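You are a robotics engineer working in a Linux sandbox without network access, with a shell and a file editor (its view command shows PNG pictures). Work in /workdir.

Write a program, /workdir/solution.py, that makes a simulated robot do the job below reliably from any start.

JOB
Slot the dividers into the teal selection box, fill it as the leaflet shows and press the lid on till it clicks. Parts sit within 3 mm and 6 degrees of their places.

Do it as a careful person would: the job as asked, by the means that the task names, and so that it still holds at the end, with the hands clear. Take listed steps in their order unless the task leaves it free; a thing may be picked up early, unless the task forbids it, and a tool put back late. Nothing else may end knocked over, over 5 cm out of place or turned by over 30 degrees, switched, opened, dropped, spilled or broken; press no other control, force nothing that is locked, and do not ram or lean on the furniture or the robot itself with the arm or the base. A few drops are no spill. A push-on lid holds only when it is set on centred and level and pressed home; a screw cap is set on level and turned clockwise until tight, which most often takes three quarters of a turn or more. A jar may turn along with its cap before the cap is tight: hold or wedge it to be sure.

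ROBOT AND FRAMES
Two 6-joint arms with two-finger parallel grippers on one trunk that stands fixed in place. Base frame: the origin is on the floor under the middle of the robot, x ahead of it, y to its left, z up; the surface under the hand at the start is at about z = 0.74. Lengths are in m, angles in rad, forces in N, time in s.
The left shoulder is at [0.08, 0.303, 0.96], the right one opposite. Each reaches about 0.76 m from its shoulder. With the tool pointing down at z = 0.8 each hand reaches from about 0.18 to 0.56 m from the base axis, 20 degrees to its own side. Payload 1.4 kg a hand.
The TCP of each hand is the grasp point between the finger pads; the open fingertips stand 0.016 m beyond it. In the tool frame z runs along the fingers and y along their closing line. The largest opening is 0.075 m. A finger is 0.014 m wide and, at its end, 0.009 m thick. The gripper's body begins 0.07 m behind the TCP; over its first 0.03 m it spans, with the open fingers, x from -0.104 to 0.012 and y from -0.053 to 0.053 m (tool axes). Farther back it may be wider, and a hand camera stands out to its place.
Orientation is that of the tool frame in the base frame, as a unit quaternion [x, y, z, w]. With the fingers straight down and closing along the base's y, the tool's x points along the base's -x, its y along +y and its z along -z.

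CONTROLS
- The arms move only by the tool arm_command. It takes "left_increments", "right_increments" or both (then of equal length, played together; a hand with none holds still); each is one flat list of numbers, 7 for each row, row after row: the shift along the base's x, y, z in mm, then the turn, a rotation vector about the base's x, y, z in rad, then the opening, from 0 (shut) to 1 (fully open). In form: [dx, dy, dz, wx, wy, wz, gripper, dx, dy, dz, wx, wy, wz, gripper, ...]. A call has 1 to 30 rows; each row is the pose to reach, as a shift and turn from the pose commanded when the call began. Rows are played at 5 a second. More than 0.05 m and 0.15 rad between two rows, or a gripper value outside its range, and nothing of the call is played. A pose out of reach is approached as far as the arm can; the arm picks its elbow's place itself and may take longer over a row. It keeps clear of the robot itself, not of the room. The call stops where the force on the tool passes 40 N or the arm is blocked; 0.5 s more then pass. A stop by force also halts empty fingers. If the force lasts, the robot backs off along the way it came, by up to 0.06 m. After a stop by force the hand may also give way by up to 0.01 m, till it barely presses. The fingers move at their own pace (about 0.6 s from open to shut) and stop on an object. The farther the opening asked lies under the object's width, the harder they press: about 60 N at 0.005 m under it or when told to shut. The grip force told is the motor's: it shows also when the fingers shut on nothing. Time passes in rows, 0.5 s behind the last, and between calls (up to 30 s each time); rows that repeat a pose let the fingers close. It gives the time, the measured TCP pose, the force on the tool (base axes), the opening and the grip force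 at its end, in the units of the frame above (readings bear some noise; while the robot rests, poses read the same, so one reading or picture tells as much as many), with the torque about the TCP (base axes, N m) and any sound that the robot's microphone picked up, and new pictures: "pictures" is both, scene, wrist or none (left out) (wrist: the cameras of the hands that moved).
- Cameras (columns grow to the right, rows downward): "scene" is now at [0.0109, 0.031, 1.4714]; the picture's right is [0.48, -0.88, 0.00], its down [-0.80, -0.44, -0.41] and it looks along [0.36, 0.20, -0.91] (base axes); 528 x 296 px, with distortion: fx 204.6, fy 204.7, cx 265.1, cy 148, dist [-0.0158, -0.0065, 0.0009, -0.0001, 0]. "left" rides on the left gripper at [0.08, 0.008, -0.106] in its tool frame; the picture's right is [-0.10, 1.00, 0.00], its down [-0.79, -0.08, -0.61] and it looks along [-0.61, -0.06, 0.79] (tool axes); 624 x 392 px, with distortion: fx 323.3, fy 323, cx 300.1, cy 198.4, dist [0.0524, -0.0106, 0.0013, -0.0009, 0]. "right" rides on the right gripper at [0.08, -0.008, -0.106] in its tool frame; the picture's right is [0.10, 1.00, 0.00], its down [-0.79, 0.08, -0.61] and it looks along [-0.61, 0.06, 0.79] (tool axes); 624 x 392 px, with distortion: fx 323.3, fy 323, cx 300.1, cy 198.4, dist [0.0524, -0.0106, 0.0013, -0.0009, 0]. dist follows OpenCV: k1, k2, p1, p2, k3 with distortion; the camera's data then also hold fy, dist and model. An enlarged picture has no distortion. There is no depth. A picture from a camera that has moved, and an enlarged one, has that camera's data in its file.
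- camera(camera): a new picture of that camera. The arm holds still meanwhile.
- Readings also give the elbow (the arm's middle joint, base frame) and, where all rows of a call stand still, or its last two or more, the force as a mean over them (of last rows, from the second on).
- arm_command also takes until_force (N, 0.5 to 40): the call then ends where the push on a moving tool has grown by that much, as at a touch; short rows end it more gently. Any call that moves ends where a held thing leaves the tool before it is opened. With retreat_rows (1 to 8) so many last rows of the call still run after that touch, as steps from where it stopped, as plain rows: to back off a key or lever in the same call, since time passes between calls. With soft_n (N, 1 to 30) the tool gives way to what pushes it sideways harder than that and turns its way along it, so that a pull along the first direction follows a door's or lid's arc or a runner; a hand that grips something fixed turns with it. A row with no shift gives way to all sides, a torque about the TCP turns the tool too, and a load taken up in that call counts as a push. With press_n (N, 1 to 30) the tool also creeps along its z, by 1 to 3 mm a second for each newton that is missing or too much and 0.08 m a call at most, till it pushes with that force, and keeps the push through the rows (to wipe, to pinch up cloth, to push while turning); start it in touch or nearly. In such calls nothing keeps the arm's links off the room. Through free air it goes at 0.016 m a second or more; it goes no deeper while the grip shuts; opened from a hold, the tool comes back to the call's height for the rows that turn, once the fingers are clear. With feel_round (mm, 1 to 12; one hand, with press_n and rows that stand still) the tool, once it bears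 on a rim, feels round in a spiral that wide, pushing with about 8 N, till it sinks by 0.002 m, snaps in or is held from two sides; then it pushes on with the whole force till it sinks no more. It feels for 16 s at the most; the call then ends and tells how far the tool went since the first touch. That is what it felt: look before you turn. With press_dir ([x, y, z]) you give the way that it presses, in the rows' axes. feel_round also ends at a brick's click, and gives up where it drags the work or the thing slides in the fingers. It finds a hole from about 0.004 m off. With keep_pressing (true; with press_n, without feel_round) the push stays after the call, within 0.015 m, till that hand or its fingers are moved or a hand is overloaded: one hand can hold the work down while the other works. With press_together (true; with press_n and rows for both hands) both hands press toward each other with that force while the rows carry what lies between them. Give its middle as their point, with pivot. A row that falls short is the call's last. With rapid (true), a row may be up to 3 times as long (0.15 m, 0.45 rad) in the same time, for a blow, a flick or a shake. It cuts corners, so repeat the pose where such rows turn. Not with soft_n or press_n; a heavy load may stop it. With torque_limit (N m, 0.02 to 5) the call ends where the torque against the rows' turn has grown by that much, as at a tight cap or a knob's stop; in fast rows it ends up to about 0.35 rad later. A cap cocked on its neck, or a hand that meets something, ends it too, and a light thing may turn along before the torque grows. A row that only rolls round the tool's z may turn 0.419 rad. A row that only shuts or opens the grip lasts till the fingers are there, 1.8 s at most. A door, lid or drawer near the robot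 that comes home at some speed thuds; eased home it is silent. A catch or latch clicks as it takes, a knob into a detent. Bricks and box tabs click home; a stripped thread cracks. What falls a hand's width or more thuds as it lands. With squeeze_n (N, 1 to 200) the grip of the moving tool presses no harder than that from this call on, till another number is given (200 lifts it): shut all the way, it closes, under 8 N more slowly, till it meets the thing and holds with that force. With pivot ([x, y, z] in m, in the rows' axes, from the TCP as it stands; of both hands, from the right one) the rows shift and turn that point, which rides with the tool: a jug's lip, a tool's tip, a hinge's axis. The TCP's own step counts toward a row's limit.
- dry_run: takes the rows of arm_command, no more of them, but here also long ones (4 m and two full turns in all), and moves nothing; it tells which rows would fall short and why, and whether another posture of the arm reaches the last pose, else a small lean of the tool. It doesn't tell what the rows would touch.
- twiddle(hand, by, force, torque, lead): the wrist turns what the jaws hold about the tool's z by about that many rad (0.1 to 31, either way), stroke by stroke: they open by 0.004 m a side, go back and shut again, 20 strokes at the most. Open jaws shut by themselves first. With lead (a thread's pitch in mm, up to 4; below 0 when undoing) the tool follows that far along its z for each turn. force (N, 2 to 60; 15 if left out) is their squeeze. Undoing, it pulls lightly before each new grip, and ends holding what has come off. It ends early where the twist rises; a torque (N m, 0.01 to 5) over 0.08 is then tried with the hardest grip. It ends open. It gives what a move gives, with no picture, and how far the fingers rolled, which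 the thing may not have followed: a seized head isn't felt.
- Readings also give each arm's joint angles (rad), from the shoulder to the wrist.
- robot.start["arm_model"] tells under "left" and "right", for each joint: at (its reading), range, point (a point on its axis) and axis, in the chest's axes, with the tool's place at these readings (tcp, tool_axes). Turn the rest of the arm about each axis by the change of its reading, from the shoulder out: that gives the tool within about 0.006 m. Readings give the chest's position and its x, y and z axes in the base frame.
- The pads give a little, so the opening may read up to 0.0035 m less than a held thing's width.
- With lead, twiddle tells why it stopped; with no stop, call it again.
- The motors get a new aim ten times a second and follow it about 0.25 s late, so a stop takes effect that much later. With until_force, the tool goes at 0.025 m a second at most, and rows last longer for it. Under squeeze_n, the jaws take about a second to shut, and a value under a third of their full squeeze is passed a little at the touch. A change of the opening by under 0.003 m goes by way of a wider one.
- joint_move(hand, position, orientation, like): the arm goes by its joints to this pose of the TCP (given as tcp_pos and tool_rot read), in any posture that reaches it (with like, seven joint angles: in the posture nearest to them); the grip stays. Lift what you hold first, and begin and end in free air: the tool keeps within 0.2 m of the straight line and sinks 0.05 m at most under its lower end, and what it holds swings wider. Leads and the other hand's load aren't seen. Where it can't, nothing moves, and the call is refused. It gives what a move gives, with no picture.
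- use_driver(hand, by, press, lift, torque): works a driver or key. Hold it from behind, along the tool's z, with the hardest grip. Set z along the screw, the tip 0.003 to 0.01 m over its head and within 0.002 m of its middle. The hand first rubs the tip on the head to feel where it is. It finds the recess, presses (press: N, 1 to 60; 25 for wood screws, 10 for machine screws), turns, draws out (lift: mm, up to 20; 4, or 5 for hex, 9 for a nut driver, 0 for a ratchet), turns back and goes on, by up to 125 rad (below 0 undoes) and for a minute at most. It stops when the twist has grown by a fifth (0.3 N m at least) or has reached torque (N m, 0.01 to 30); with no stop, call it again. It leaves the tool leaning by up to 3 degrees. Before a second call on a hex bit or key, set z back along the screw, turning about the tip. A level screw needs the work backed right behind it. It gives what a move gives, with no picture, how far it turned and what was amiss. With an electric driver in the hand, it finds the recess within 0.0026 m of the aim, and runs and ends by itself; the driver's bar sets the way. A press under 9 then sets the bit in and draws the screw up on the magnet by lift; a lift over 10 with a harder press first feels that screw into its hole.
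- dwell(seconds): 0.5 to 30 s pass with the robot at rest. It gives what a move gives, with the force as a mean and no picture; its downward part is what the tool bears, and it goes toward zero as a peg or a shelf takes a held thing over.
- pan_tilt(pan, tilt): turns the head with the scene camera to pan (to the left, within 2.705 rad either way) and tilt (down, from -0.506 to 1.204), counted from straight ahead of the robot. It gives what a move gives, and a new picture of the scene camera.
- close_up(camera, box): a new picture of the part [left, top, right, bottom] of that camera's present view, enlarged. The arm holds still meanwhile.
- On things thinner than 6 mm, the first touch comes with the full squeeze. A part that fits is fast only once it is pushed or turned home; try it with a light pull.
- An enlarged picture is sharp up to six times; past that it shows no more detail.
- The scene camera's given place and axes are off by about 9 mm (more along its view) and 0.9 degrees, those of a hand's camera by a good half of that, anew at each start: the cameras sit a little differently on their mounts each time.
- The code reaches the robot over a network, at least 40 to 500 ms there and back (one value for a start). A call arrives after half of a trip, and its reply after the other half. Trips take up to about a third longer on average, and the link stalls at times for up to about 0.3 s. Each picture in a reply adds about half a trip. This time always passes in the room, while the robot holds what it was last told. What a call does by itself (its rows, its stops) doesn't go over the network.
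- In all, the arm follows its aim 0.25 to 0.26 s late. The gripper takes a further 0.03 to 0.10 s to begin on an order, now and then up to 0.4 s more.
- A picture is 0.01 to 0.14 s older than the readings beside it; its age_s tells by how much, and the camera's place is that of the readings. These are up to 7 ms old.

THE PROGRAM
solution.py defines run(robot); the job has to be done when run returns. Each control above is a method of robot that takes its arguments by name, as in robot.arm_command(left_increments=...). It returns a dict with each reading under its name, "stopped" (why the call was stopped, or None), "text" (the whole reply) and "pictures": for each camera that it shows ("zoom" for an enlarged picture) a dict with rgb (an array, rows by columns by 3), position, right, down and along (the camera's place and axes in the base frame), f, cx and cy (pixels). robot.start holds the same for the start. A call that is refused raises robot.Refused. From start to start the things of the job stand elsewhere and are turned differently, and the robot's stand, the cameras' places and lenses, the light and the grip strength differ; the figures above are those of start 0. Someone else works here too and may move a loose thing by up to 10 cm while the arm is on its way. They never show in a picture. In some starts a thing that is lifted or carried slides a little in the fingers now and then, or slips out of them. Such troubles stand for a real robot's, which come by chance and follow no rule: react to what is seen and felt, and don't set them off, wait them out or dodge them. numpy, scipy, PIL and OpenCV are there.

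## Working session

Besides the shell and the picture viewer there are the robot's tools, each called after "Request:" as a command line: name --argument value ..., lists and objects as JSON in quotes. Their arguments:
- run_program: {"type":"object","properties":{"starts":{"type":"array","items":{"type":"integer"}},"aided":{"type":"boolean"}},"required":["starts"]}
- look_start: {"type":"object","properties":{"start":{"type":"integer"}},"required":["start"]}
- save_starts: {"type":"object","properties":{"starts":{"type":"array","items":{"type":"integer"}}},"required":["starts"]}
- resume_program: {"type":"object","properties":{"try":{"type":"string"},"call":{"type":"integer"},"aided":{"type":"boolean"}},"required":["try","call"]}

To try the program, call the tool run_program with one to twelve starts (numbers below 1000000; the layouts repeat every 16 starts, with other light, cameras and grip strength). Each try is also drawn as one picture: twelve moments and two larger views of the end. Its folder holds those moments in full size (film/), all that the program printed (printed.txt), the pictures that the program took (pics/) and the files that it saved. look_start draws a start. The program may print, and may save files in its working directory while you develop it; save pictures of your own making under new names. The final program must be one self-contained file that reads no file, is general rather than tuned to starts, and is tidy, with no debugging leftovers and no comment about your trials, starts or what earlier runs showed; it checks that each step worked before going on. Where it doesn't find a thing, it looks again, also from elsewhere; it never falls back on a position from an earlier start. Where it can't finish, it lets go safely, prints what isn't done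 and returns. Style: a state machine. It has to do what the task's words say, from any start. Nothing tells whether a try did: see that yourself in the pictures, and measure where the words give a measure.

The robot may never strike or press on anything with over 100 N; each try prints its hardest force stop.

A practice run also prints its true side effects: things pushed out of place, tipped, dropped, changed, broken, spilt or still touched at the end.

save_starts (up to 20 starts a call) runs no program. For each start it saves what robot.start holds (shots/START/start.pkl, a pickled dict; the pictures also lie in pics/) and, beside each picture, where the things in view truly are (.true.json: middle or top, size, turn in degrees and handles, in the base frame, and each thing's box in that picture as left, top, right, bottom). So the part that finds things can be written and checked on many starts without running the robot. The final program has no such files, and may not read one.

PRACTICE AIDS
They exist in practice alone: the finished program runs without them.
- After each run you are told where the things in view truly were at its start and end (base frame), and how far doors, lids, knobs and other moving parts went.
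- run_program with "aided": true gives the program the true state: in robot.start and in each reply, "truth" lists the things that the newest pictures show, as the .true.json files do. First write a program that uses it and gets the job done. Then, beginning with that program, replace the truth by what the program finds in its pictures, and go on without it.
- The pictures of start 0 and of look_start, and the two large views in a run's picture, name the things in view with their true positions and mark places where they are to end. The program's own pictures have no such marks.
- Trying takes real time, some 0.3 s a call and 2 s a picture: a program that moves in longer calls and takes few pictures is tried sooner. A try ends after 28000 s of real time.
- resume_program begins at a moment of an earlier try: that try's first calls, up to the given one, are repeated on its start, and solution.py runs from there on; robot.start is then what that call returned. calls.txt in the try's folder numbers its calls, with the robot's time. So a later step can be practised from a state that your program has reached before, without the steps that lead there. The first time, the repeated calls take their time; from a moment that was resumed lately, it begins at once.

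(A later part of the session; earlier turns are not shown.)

```bash
cd /workdir && cat build.sh && wc -l s/*.py && cat s/a_geo.py s/b_view.py
```

```text
#!/bin/bash
# build.sh [extra files]: dev build with debugging
cd /workdir/s; cat a_geo.py b_view.py c_parts.py c2_find.py d_arm.py y_dbg.py "$@" > ../solution.py
   79 s/a_geo.py
  174 s/b_view.py
  294 s/c2_find.py
   74 s/c_parts.py
  296 s/d_arm.py
  457 s/e_job.py
   29 s/x1.py
   36 s/x2.py
   18 s/x3.py
   27 s/x4.py
    9 s/x5.py
   35 s/x6.py
    8 s/x7.py
   28 s/x8.py
   23 s/x9.py
   48 s/x_common.py
   58 s/y_dbg.py
 1693 total
from collections import Counter
from functools import cached_property

import cv2
import numpy as np
from scipy.ndimage import gaussian_filter1d, map_coordinates, maximum_filter
from scipy.spatial.transform import Rotation

X, Y, Z = np.eye(3)
MM = 0.001


# ---------------------------------------------------------------- geometry

def turn(w):
    return cv2.Rodrigues(np.asarray(w, float))[0]


def turn_vector(R):
    return Rotation.from_matrix(R).as_rotvec()


def frame(p=(0, 0, 0), R=None):
    T = np.eye(4)
    T[:3, 3] = p
    if R is not None:
        T[:3, :3] = R
    return T


def level(p, yaw=0.0):
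    return frame(p, turn(Z * yaw))


def inverse(T):
    return frame(-T[:3, :3].T @ T[:3, 3], T[:3, :3].T)


def apply(T, points):
    return np.asarray(points, float) @ T[:3, :3].T + T[:3, 3]


def from_twist(v):
    return frame(v[:3], turn(v[3:]))


def to_twist(T):
    return np.r_[T[:3, 3], turn_vector(T[:3, :3])]


def raised(T, height):
    return frame(Z * height) @ T


def yaw_of(T):
    return np.arctan2(T[1, 0], T[0, 0])


def wrap(angle, period=2 * np.pi):
    return (angle + period / 2) % period - period / 2


def unit(v):
    return v / np.maximum(np.linalg.norm(v, axis=-1, keepdims=True), 1e-12)


def skew(v):
    return np.cross(np.eye(3), v)


def spread(*sigmas):
    return np.diag(np.square(np.hstack(sigmas)))


def hand_down(p, yaw=0.0, pitch=0.0):
    """Tool pose with the fingers down; pitch leans them away from the hand's camera."""
    return frame(p, turn(Z * yaw) @ turn(-Y * pitch) @ np.diag([-1.0, 1.0, -1.0]))


# ---------------------------------------------------------------- pictures and edge fitting

TEAL = np.array([-1.0, 0.5, 0.5])
LIGHT = np.array([0.4, 0.3, 0.3])


class View:
    """A picture with its lens, its place in the world and the pixels hidden by the hand."""

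    def __init__(self, picture):
        self.picture = picture
        self.rgb = np.asarray(picture["rgb"], np.float32)
        self.size = np.array(self.rgb.shape[1::-1])
        axes = np.array([picture["right"], picture["down"], picture["along"]]).T
        self.pose = frame(picture["position"], Rotation.from_matrix(axes).as_matrix())
        self.focal = np.array([picture["f"], picture.get("fy", picture["f"])])
        self.centre = np.array([picture["cx"], picture["cy"]])
        self.dist = np.array(picture.get("dist", np.zeros(5)), float)
        self.hidden = np.zeros(self.rgb.shape[:2], np.uint8)

    @cached_property
    def slopes(self):
        soft = cv2.GaussianBlur(self.rgb, (0, 0), 1.2)
        return np.stack(np.gradient(soft, axis=(1, 0)), -1)

    @cached_property
    def tints(self):
        """Redness, yellowness and lightness in logarithms, less the picture's colour cast."""
        tints = np.log(self.rgb + 10) @ np.float32([[1, 0, 1 / 3], [-1, 1, 1 / 3], [0, -1, 1 / 3]])
        hues, grey = tints[::4, ::4, :2].reshape(-1, 2), np.zeros(2)
        for radius in (0.25, 0.15, 0.1):
            near = np.linalg.norm(hues - grey, axis=1) < radius
            grey = np.median(hues[near], 0) if near.any() else grey
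        return tints - np.float32([*grey, 0])

    def project(self, points):
        """Pixels of points that are given in the camera's frame."""
        depth = np.maximum(points[..., 2], 1e-3)
        x, y = (np.clip(points[..., i] / depth, -1.6, 1.6) for i in (0, 1))
        k1, k2, p1, p2, k3 = self.dist
        r2 = x * x + y * y
        k = 1 + r2 * (k1 + r2 * (k2 + r2 * k3))
        bent = [x * k + 2 * p1 * x * y + p2 * (r2 + 2 * x * x), y * k + p1 * (r2 + 2 * y * y) + 2 * p2 * x * y]
        return np.stack(bent, -1) * self.focal + self.centre

    def pixels(self, world_points):
        return self.project(apply(inverse(self.pose), world_points))

    def colours(self, uv):
        where = [uv[..., 1], uv[..., 0]]
        return np.stack([map_coordinates(self.rgb[..., c], where, order=1, mode="nearest") for c in range(3)], -1)

    def tints_at(self, world_points):
        """The tints at those of some points that the picture shows."""
        uv = self.pixels(world_points)
        where = uv[self.shows(uv)].T[::-1]
        return np.stack([map_coordinates(self.tints[..., c], where, order=1) for c in range(3)], -1)

    def shows(self, uv):
        cell = np.clip(np.round(uv).astype(int), 0, self.size - 1)
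        inside = np.all((uv > 3) & (uv < self.size - 4), -1)
        return inside & (self.hidden[cell[..., 1], cell[..., 0]] == 0)

    def hide(self, points, margin):
        """Mark the outline of points in the camera's frame as hidden."""
        hull = cv2.convexHull(np.round(self.project(points)).astype(np.int32))
        cv2.fillConvexPoly(self.hidden, hull, 1)
        cv2.polylines(self.hidden, [hull], True, 1, 2 * margin + 1)


class Edge:
    """Points along an edge of a model. Going outward the picture drops in `tone`, changes in any
    way if that is None, or has a thin bright line in it if `line` is set."""

    def __init__(self, points, along, outward, tone=None, least=2.5, line=False, span=1.5):
        self.points = points
        self.along, self.outward = (np.broadcast_to(v, points.shape) for v in (along, outward))
        self.tone, self.least, self.line, self.span = tone, least, line, span

    def pictured(self, view, T):
        """The points that a view shows, their pixels, and the ways along and out across the edge."""
        uv = view.project(apply(T, self.points))
        seen = view.shows(uv)
        points, uv = self.points[seen], uv[seen]
        along = unit(view.project(apply(T, points + self.along[seen] * 1e-4)) - uv)
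        across = along[:, ::-1] * [1, -1]
        outward = view.project(apply(T, points + self.outward[seen] * 1e-4)) - uv
        return points, uv, along, across * np.where(np.sum(across * outward, 1) < 0, -1, 1)[:, None]


def steps_to(span, step):
    count = int(round(span / step))
    return np.arange(-count, count + 1) * step


def search(view, T, model, *ranges):
    """The pose near T at which a model's edges stand out best. The ranges are (axis, values),
    with the axes of a twist: 0 to 2 shift and 3 to 5 turn."""
    grids = [[np.zeros(1)] * 3, [np.zeros(1)] * 3]
    for axis, values in ranges:
        grids[axis // 3][axis % 3] = values
    shifts, spins = (np.stack(np.meshgrid(*grid), -1).reshape(-1, 3) for grid in grids)
    best = (-np.inf, T)
    for spin in spins:
        turned = T @ frame(R=turn(spin))
        votes, count = np.zeros(len(shifts)), 10
        for edge in model(inverse(turned)[:3, 3]):
            points, _, _, across = edge.pictured(view, turned)
            uv = view.project(apply(turned, points) + (shifts @ T[:3, :3].T)[:, None])
            cell = np.clip(np.round(uv).astype(int), 0, view.size - 1)
            slope = np.einsum("spcd,pd->spc", view.slopes[cell[..., 1], cell[..., 0]], across)
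            strength = np.linalg.norm(slope, axis=2) if edge.tone is None else -slope @ edge.tone
            votes += np.sum(view.shows(uv) * strength / (np.abs(strength) + 3 * edge.least), 1)
            count += len(points)
        if votes.max() / count > best[0]:
            best = (votes.max() / count, T @ frame(shifts[np.argmax(votes)], turn(spin)))
    return best[1]


def trace(view, T, edge, reach):
    """Look for an edge within `reach` pixels of where the model's pose T puts it."""
    points, uv, along, across = edge.pictured(view, T)
    steps = np.arange(-reach - 4, reach + 4.1, 0.5)
    grid = uv[:, None] + steps[:, None] * across[:, None]
    strip = np.mean([view.colours(grid + k * along[:, None]) for k in np.arange(-edge.span, edge.span + 0.1, 1.5)], 0)
    if edge.line:
        strength = -4 * gaussian_filter1d(strip @ edge.tone, 2.4, axis=1, order=2)
    else:
        slope = 2 * gaussian_filter1d(strip, 1.5, axis=1, order=1)
        strength = np.linalg.norm(slope, axis=2) if edge.tone is None else -slope @ edge.tone
    left, mid, right = strength[:, 7:-9], strength[:, 8:-8], strength[:, 9:-7]
    peaks = mid * ((mid >= left) & (mid > right) & (mid > edge.least))
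    best = np.argmax(peaks / (1 + (steps[8:-8] / reach) ** 2), 1)
    rows = np.arange(len(points))
    a, b, c = left[rows, best], mid[rows, best], right[rows, best]
    offset = steps[8:-8][best] + np.clip(0.25 * (a - c) / np.minimum(a - 2 * b + c, -1e-6), -0.5, 0.5)
    hits = uv + offset[:, None] * across
    found = (peaks[rows, best] > 0) & view.shows(hits)
    return points[found], hits[found], across[found], len(points)


class Fit:
    """Pose T of a model in a camera's frame, from its edges and from an expected pose with the
    covariance `doubt`. `share` is the part of the visible edge points that agree with it."""

    def __init__(self, view, model, expected, doubt, guess=None, reaches=(8, 4, 2.5, 2)):
        self.T = expected if guess is None else guess
        self.doubt, self.share, self.count = doubt, 0.0, 0
        prior = np.linalg.inv(doubt)
        for reach in reaches:
            traces = [trace(view, self.T, edge, reach) for edge in model(inverse(self.T)[:3, 3])]
            if sum(len(t[0]) for t in traces) < 6:
                self.share, self.count = 0.0, 0
                break
            points, hits, across = (np.concatenate([t[i] for t in traces]) for i in range(3))
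            scale = max(reach / 4, 0.5)

            def misses(T):
                return np.sum((view.project(apply(T, points)) - hits) * across, 1)

            for _ in range(4):
                miss = misses(self.T)
                J = np.array([misses(self.T @ from_twist(d)) - miss for d in 1e-6 * np.eye(6)]).T / 1e-6
                weight = 1 / (1 + (miss / scale) ** 2) / (1 + scale ** 2)
                self.doubt = np.linalg.inv(J.T @ (J * weight[:, None]) + prior)
                pull = J.T @ (weight * miss) + prior @ to_twist(inverse(expected) @ self.T)
                self.T = self.T @ from_twist(-self.doubt @ pull)
            self.count = int(np.sum(np.abs(misses(self.T)) < 1.0))
            self.share = self.count / sum(t[3] for t in traces)
        self.shift = to_twist(inverse(expected) @ self.T)
        self.surprise = float(np.sqrt(self.shift @ prior @ self.shift))
        dbg_fit(view, self, model)  #DBG
```

```bash
cd /workdir && cat s/c_parts.py s/c2_find.py
```

```text
# ---------------------------------------------------------------- the parts and the fingers

TABLE = 0.74
SIDES = np.array([X, Y, -X, -Y])

# The box's frame lies in the middle of its rim, at the rim's top.
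BOX_TOP = TABLE + 45 * MM
BOX_HALF, RIM_RADIUS, BOX_DEPTH = 81 * MM, 1.5 * MM, 35.5 * MM
SLOT, CELL = 26 * MM, 52.3 * MM
DIVIDER = np.array([155, 3, 22]) * MM
BROWNIE, BROWNIE_HEIGHT = 40 * MM, 30 * MM
LID_HALF = 84.3 * MM
RACK_TOP, RACKED_TOP, TRAYED_TOP = TABLE + 12 * MM, TABLE + 30 * MM, TABLE + 33.5 * MM

# A finger's edges in the tool's frame (mm); y counts outward from its pad.
FINGER_FRONT = 6.0
FINGER_OUTER = np.array([[-36, -24, -14, -6, -2, 2, 8, 14], [17.2, 12.27, 8.0, 5.81, 5.32, 4.58, 3.53, 2.48]])
FINGER_BACK = np.array([[-40, -30, -20, -10, 0, 8, 15], [-65.9, -51.4, -38.1, -29.5, -19.9, -12.9, -7.0],
                        [1.68, 2.39, 0.94, 0.43, -0.31, -0.42, -0.31]])
FINGER_TIP = 16 * MM
FULL_OPENING = 75 * MM


def finger_edges(opening):
    edges = []
    for side in (-1, 1):
        z = np.linspace(13, -35, 25)
        outer = np.c_[np.full(25, FINGER_FRONT), side * np.interp(z, *FINGER_OUTER), z]
        z = np.linspace(13, -39, 18)
        back = np.c_[np.interp(z, *FINGER_BACK[:2]), side * np.interp(z, *FINGER_BACK[::2]), z]
        pad = side * Y * opening / 2
        for points, outward in ((outer, side * Y), (back, -side * Y)):
            edges.append(Edge(points * MM + pad, unit(np.gradient(points, axis=0)), outward, least=6))
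        tip = np.array([FINGER_FRONT * MM, side * MM, FINGER_TIP]) + pad
        edges.append(Edge(np.tile(tip, (4, 1)), Y, Z, least=6))
    return edges


def box_edges(eye):
    """The rim's outline against what is not teal, and the light line round the floor."""
    edges = []
    for normal in SIDES:
        along = np.cross(Z, normal)
        s = np.linspace(-72, 72, 37)[:, None] * MM
        axis = normal * (BOX_HALF - RIM_RADIUS) - Z * RIM_RADIUS
        outward = unit(np.cross(axis - eye, along))
        outward *= np.sign(outward @ normal)
        beyond = eye @ normal - (BOX_HALF - RIM_RADIUS)
        if beyond < -4 * MM:
            edges.append(Edge(axis + outward * RIM_RADIUS + s * along, along, outward, TEAL))
        elif beyond > 4 * MM:
            edges.append(Edge(axis - outward * RIM_RADIUS + s * along, along, -outward, TEAL * 0 + Y))
        if beyond < -20 * MM:
            floor = normal * 77.1 * MM - Z * 34.5 * MM + s[np.abs(np.abs(s[:, 0]) - SLOT) > 9 * MM] * along
            at_rim = floor + (eye - floor) * (-floor[:, 2:] / (eye[2] - floor[:, 2:]))
            edges.append(Edge(floor[np.abs(at_rim[:, :2]).max(1) < 76 * MM], along, normal, X, 0.8, line=True))
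    return edges


def aim_at_box(view, T):
    """Turn the box's expected pose T in the camera's frame till it covers the teal patch."""
    corners = np.array([[x, y, z] for x in (-1, 1) for y in (-1, 1) for z in (-0.4, 0)]) * BOX_HALF
    outline = np.concatenate([np.linspace(a, b, 9) for a in corners for b in corners])
    step, pad = 4, 18
    small = view.size // step
    shape = np.zeros(small[::-1] + 2 * pad, np.float32)
    cv2.fillConvexPoly(shape, cv2.convexHull(np.round(view.project(apply(T, outline)) / step + pad).astype(np.int32)), 1)
    teal = np.where(view.rgb @ TEAL > 0.12 * view.rgb[..., 1] + 3, 1.0, -1.0) * (view.hidden == 0)
    teal = cv2.resize(teal.astype(np.float32), tuple(small.tolist()), interpolation=cv2.INTER_AREA)
    best = cv2.minMaxLoc(cv2.matchTemplate(shape, teal, cv2.TM_CCORR))[3]
    du, dv = (pad - np.array(best)) * step / view.focal
    return frame(R=turn([-dv, du, 0])) @ T


def circle(radius, z, angles, centre=(0, 0), **looks):
    out = np.c_[np.cos(angles), np.sin(angles), 0 * angles]
    return Edge(out * radius + [*centre, z], np.cross(Z, out), out, **looks)


def brownie_edges(eye, kind, width=BROWNIE, boxed=False):
    """The top's far edges, the layers of the near sides and the dots; `width` is that along y."""
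    edges = []
    for normal in SIDES:
        along = np.cross(Z, normal)
        s = np.linspace(-16, 16, 13)[:, None] * MM * along
        beyond = eye @ normal - BROWNIE / 2
        if beyond > 0.11 * eye[2]:
            edges += [Edge(normal * BROWNIE / 2 - Z * depth + s, along, -Z) for depth in kind.layers[:1 if boxed else 2]]
        elif beyond < 0.025 * eye[2]:
            axis = normal * (BROWNIE / 2 - 1.1 * MM) - Z * 1.1 * MM
            outward = unit(np.cross(axis - eye, along))
            outward *= np.sign(outward @ normal)
            edges.append(Edge(axis + outward * 1.1 * MM + s, along, outward, least=1.5))
    angles = np.linspace(0, 2 * np.pi, 8 if len(kind.dots) > 1 else 20, endpoint=False)
    edges += [circle(kind.dot_radius, 0.2 * MM, angles, dot, tone=-LIGHT) for dot in kind.dots]
    for edge in edges:
        edge.points = edge.points * [1, width / BROWNIE, 1]
    return edges


def divider_edges(eye, kind, racked=False):
    """The top's edges, and the lower edge and the ends where the eye sees the side."""
    s = np.linspace(-72, 72, 37)[:, None] * MM
    whole = s[np.abs(np.abs(s[:, 0]) - SLOT) > 5 * MM]
    half, near = DIVIDER / 2, Y * np.sign(eye[1])
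    side_on = abs(eye[1]) > 0.2 * eye[2] and not racked
    edges = [Edge(whole * X - near * half[1], X, -near, LIGHT, 4)]
    if side_on:
        edges.append(Edge(whole * X + near * half[1] - Z * DIVIDER[2], X, -Z, LIGHT, 4))
    else:
        edges.append(Edge(whole * X + near * half[1], X, near, LIGHT, 4))
    for end in (X, -X):
        facing = eye @ end > half[0]
        if side_on:
            corner = end * half[0] + near * half[1] * (-1 if facing else 1)
            edges.append(Edge(corner - Z * np.linspace(5, 17, 7)[:, None] * MM, Z, end, LIGHT, 4, span=0))
        else:
            corner = end * (half[0] - MM) - Z * (DIVIDER[2] - MM if facing else MM)
            edges.append(Edge(np.tile(corner, (4, 1)), Y, end, LIGHT, 3, span=0))
    return edges


def lid_edges(eye, kind=None):
    """The faint outline of the clear lid, and that of its knob."""
    edges = []
    for normal in SIDES:
        along = np.cross(Z, normal)
        beyond = eye @ normal - LID_HALF
        if abs(beyond) > 5 * MM:
            points = normal * LID_HALF - Z * (32.8 if beyond > 0 else 21.4) * MM
            edges.append(Edge(points + np.linspace(-74, 74, 25)[:, None] * MM * along, along, normal, LIGHT, 0.5, span=4.5))
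    return edges + knob_edges(eye)


def knob_edges(eye):
    heading = np.arctan2(eye[1], eye[0])
    return [circle(13.55 * MM, -0.4 * MM, heading + np.pi + np.linspace(-1.6, 1.6, 19), tone=TEAL),
            circle(13.85 * MM, -21 * MM, heading + np.linspace(-1.1, 1.1, 13), tone=TEAL)]


class Kind:
    """A kind of part, with how it is seen and gripped. A part's frame lies in the middle of its top."""

    def __init__(self, name, edges, size, turns, depth, wide, parted, squeeze, **looks):
        self.name, self.edges, self.size = name, edges, np.array(size)
        self.turns = [level(0, 2 * np.pi * i / turns) for i in range(turns)]
        self.depth, self.wide, self.parted = (length * MM for length in (depth, wide, parted))
        self.squeeze = squeeze
        self.__dict__.update(looks)
        self.corners = np.array([[x, y, z] for x in (-0.5, 0.5) for y in (-0.5, 0.5) for z in (0, -1)]) * self.size

    def model(self, **options):
        return lambda eye: self.edges(eye, self, **options)

    def hand_on(self, pitch):
        """The tool's pose, in the part's frame, for a grip that leans by `pitch`."""
        T = hand_down(0, 0, pitch)
        T[:3, 3] = Z * (6 * MM * abs(np.sin(pitch)) - self.depth) - T[:3, :3] @ [-2 * MM, 0, FINGER_TIP]
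        return T

    def nearest(self, pose, other):
        """The one among a part's like poses that is turned most nearly as another pose."""
        return max((pose @ T for T in self.turns), key=lambda T: T[:3, 0] @ other[:3, 0])


def divider(name):
    return Kind(name, divider_edges, DIVIDER, 2, depth=9, wide=22, parted=18, squeeze=20)


def brownie(name, layers, dot_radius, dots=((0, 0),)):
    return Kind(name, brownie_edges, (BROWNIE, BROWNIE, BROWNIE_HEIGHT), 4, depth=9, wide=55, parted=46, squeeze=5,
                layers=np.array(layers) * MM, dot_radius=dot_radius * MM, dots=np.array(dots) * MM)


NOTCH_UP, NOTCH_DOWN = divider("notch-up divider"), divider("notch-down divider")
RASPBERRY = brownie("raspberry brownie", (4.5, 28.9), 5.95)
TOFFEE = brownie("toffee brownie", (6.4, 21), 8.95)
PISTACHIO = brownie("pistachio blondie", (0.9, 28.9), 2.8, [(x, y) for x in (-9, 9) for y in (-9, 9)])
LID = Kind("lid", lid_edges, (2 * LID_HALF, 2 * LID_HALF, 33 * MM), 4, depth=16, wide=45, parted=45, squeeze=40)
DIVIDERS, BROWNIES = (NOTCH_UP, NOTCH_DOWN), (RASPBERRY, TOFFEE, PISTACHIO)


class Part:
    def __init__(self, kind, pose):
        self.kind, self.pose = kind, pose

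    def distance(self, pose):
        return np.linalg.norm(self.pose[:2, 3] - pose[:2, 3])


def in_cells(kind, *cells):
    return [Part(kind, level([i * CELL, j * CELL, BROWNIE_HEIGHT - BOX_DEPTH])) for i, j in cells]


# The leaflet's steps, as places in the box's frame.
DIVIDER_TOP = -13 * MM
LEAFLET = [*(Part(NOTCH_UP, level([x, 0, DIVIDER_TOP], np.pi / 2)) for x in (SLOT, -SLOT)),
           *(Part(NOTCH_DOWN, level([0, y, DIVIDER_TOP])) for y in (SLOT, -SLOT)),
           *in_cells(RASPBERRY, (0, 0)),
           *in_cells(TOFFEE, (0, -1), (1, 0), (-1, 0), (0, 1)),
           *in_cells(PISTACHIO, (1, -1), (-1, -1), (1, 1), (-1, 1)),
           Part(LID, level(Z * 24.5 * MM))]


# ---------------------------------------------------------------- finding things

class Plan:
    """The tints of some views, laid flat onto a level plane."""

    STEP = 1.5 * MM

    def __init__(self, views, height, low, high):
        self.views = views
        x, y = (np.arange(a, b, self.STEP) for a, b in zip(low, high))
        self.points = np.stack(np.broadcast_arrays(x[:, None], y, height), -1)
        tints, nearest = np.zeros(self.points.shape, np.float32), np.zeros(self.points.shape[:2])
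        for view in views:
            uv = view.pixels(self.points).astype(np.float32)
            inward = self.inward(view, uv)
            better = inward > nearest
            tints[better] = cv2.remap(view.tints, uv[..., 0], uv[..., 1], cv2.INTER_LINEAR)[better]
            nearest[better] = inward[better]
        self.red, self.yellow, self.light = np.moveaxis(tints, 2, 0)
        self.seen = nearest > 0

    @staticmethod
    def inward(view, uv):
        return np.min(np.minimum(uv, view.size - uv), -1) * view.shows(uv)

    def best_view(self, point):
        return max(self.views, key=lambda view: self.inward(view, view.pixels(point)))

    def covers(self, part):
        cells = np.round((apply(part.pose, part.kind.corners * [1, 1, 0])[:, :2] - self.points[0, 0, :2]) / self.STEP).astype(int)
        return np.all((cells >= 0) & (cells < self.seen.shape)) and self.seen[tuple(cells.T)].all()

    def mean(self, values, outer, inner=0.0):
        """The mean of the seen values in a ring round each point."""
        radius = np.hypot(*np.meshgrid(*[steps_to(outer, self.STEP)] * 2))
        ring = ((radius <= outer) & (radius >= inner)).astype(np.float32)
        total, weight = (cv2.filter2D(np.float32(v * self.seen), -1, ring) for v in (values, 1))
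        return total / np.maximum(weight, 0.6 * ring.sum())

    def peaks(self, score, least, apart, most):
        tops = np.argwhere((score > least) & (score >= maximum_filter(score, 5)))
        found = []
        for top in sorted(map(tuple, tops), key=lambda top: -score[top]):
            if all(np.linalg.norm(self.points[top] - other) > apart for other in found):
                found.append(self.points[top])
        return found[:most]


def ramp(values, start, full):
    return np.clip((values - start) / (full - start), 0, 1)


ROUGH = spread([3 * MM] * 2, 2 * MM, [0.01] * 2, 0.06)


def confirm(view, model, pose, least, *ranges):
    """Search for a model round a pose in the world and fit it. Returns its pose, or None."""
    guess = search(view, inverse(view.pose) @ pose, model, *ranges)
    fit = Fit(view, model, guess, ROUGH, reaches=(4, 2.5, 2))
    dbg("confirm", pose[:3, 3] * 1000, (view.pose @ fit.T)[:3, 3] * 1000, "share %.2f n %d" % (fit.share, fit.count), lvl=3)  #DBG
    if fit.share < least or fit.count < 20:
        return None
    found = view.pose @ fit.T
    return level(found[:3, 3], yaw_of(found))


def is_iced(view, pose):
    """Whether the border of a brownie's top is of one hue."""
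    border = np.concatenate([normal * 15 * MM + steps_to(14 * MM, 2 * MM)[:, None] * np.cross(Z, normal) for normal in SIDES])
    tints = view.tints_at(apply(pose, border))
    return len(tints) > 30 and np.ptp(np.percentile(tints[:, :2], [10, 90], axis=0), axis=0).max() < 0.17


def find_brownies(plan):
    pink = ramp(plan.red, 0.1, 0.25) * ramp(plan.yellow - 0.15 * plan.red, 0.08, -0.02)
    orange = ramp(plan.red, 0.04, 0.13) * ramp(plan.yellow, -0.03, 0.04)
    dark_dot = ramp(plan.mean(plan.light, 17 * MM, 11 * MM) - plan.mean(plan.light, 7 * MM), -0.05, 0.15)
    green = plan.yellow - 1.5 * plan.red
    specks = ramp(plan.mean(green, 2.2 * MM) - plan.mean(green, 7 * MM, 4.5 * MM), 0.06, 0.25)
    pale = ramp(np.abs(plan.red), 0.2, 0.1)
    fours = []
    for yaw in np.arange(0, np.pi / 2, 0.13):
        shifts = [np.round(apply(level(0, yaw), [*dot, 0])[:2] / plan.STEP).astype(int) for dot in PISTACHIO.dots]
        fours.append(np.mean(np.sort([np.roll(specks, shift, (0, 1)) for shift in shifts], 0)[:3], 0))
    scores = {RASPBERRY: plan.mean(pink, 21 * MM),
              TOFFEE: plan.mean(orange, 20 * MM, 11 * MM) * dark_dot * (1 - 0.5 * plan.mean(orange, 7 * MM)),
              PISTACHIO: cv2.blur(np.max(fours, 0), (2, 2)) * plan.mean(pale, 18 * MM)}
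    plan.scores = scores  #DBG
    near = steps_to(6 * MM, 1.5 * MM)
    for kind, score in scores.items():
        for point in plan.peaks(score, 0.4, 30 * MM, 9):
            view = plan.best_view(point)
            pose = confirm(view, kind.model(), level(point), 0.62, (0, near), (1, near), (5, np.arange(0, np.pi / 2, 0.13)))
            if pose is not None and is_iced(view, pose):
                yield Part(kind, pose)


def is_wood(red, yellow):
    return (red > 0.13) & (yellow > 0.17)


def racked_kind(view, pose):
    """The kind of a divider, by the two dark gaps in its top; None if it isn't cream amid wood."""
    beside = view.tints_at(apply(pose, [[x, y, -0.018] for x in steps_to(0.036, 0.006) for y in steps_to(0.018, 0.006)]))
    top = apply(pose, steps_to(40 * MM, 0.5 * MM)[:, None] * X)
    tints = view.tints_at(top)
    if len(tints) < len(top) or abs(np.median(tints[:, 0])) > 0.12 or np.mean(is_wood(*beside.T[:2])) < 0.25:
        return None
    dips = np.median(tints[:, 2]) - gaussian_filter1d(tints[:, 2], 1.5)
    gap = int(round(2 * SLOT / (0.5 * MM)))
    dbg("notch", pose[:3, 3] * 1000, "%.2f" % np.minimum(dips[:-gap], dips[gap:]).max(), lvl=3)  #DBG
    return NOTCH_UP if np.minimum(dips[:-gap], dips[gap:]).max() > 0.12 else NOTCH_DOWN


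def find_dividers(plan):
    """The dividers that stand in the wooden rack."""
    wood = np.uint8(is_wood(plan.red, plan.yellow))
    wood = cv2.morphologyEx(wood, cv2.MORPH_OPEN, np.ones((2, 2)))
    wood = cv2.morphologyEx(wood, cv2.MORPH_CLOSE, cv2.getStructuringElement(cv2.MORPH_ELLIPSE, (15, 15)))
    model = NOTCH_UP.model(racked=True)
    for outline in cv2.findContours(wood, cv2.RETR_EXTERNAL, cv2.CHAIN_APPROX_NONE)[0]:
        (column, row), sides, angle = cv2.minAreaRect(outline)
        if not (55 * MM < min(sides) * plan.STEP and max(sides) * plan.STEP < 165 * MM):
            continue
        middle = plan.points[int(row), int(column)]
        view, found = plan.best_view(middle), []
        middle = view.pose[:3, 3] + (middle - view.pose[:3, 3]) * (view.pose[2, 3] - RACK_TOP) / (view.pose[2, 3] - middle[2])
        for yaw in (-np.radians(angle), np.pi / 2 - np.radians(angle)):
            for across in steps_to(66 * MM, 22 * MM):
                start = level([*middle[:2], RACKED_TOP], yaw) @ frame(Y * across)
                pose = confirm(view, model, start, 0.55, (0, steps_to(12 * MM, 3 * MM)),
                               (1, steps_to(12 * MM, MM)), (5, steps_to(0.12, 0.02)))
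                if pose is not None and all(abs((inverse(other) @ pose)[1, 3]) > 20 * MM for other in found):
                    found.append(pose)
            if found:
                break
        for pose in found:
            kind = racked_kind(view, pose)
            if kind is not None:
                yield Part(kind, pose)


def find_lid(plan):
    teal = ramp(plan.red, -0.12, -0.25)
    score = plan.mean(teal, 14 * MM) - 2 * plan.mean(teal, 50 * MM, 35 * MM)
    near = steps_to(10 * MM, 1.5 * MM)
    for point in plan.peaks(score, 0.5, 30 * MM, 3):
        view = plan.best_view(point)
        knob = confirm(view, knob_edges, level(point), 0.65, (0, near), (1, near))
        if knob is not None:
            turned = search(view, inverse(view.pose) @ knob, lid_edges, (5, np.arange(0, np.pi / 2, 0.012)))
            yield Part(LID, level(knob[:3, 3], yaw_of(view.pose @ turned)))


def spot_box(plan):
    """The rough pose of the large teal patch, or None."""
    teal = ramp(plan.red, -0.1, -0.22)
    for point in plan.peaks(plan.mean(teal, 90 * MM), 0.4, 0.1, 1):
        patch = np.uint8((teal > 0.5) & (np.linalg.norm(plan.points - point, axis=2) < 0.135))
        outline = max(cv2.findContours(patch, cv2.RETR_EXTERNAL, cv2.CHAIN_APPROX_NONE)[0], key=len)
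        return level(point, wrap(-np.radians(cv2.minAreaRect(outline)[2]), np.pi / 2))
    return None
```

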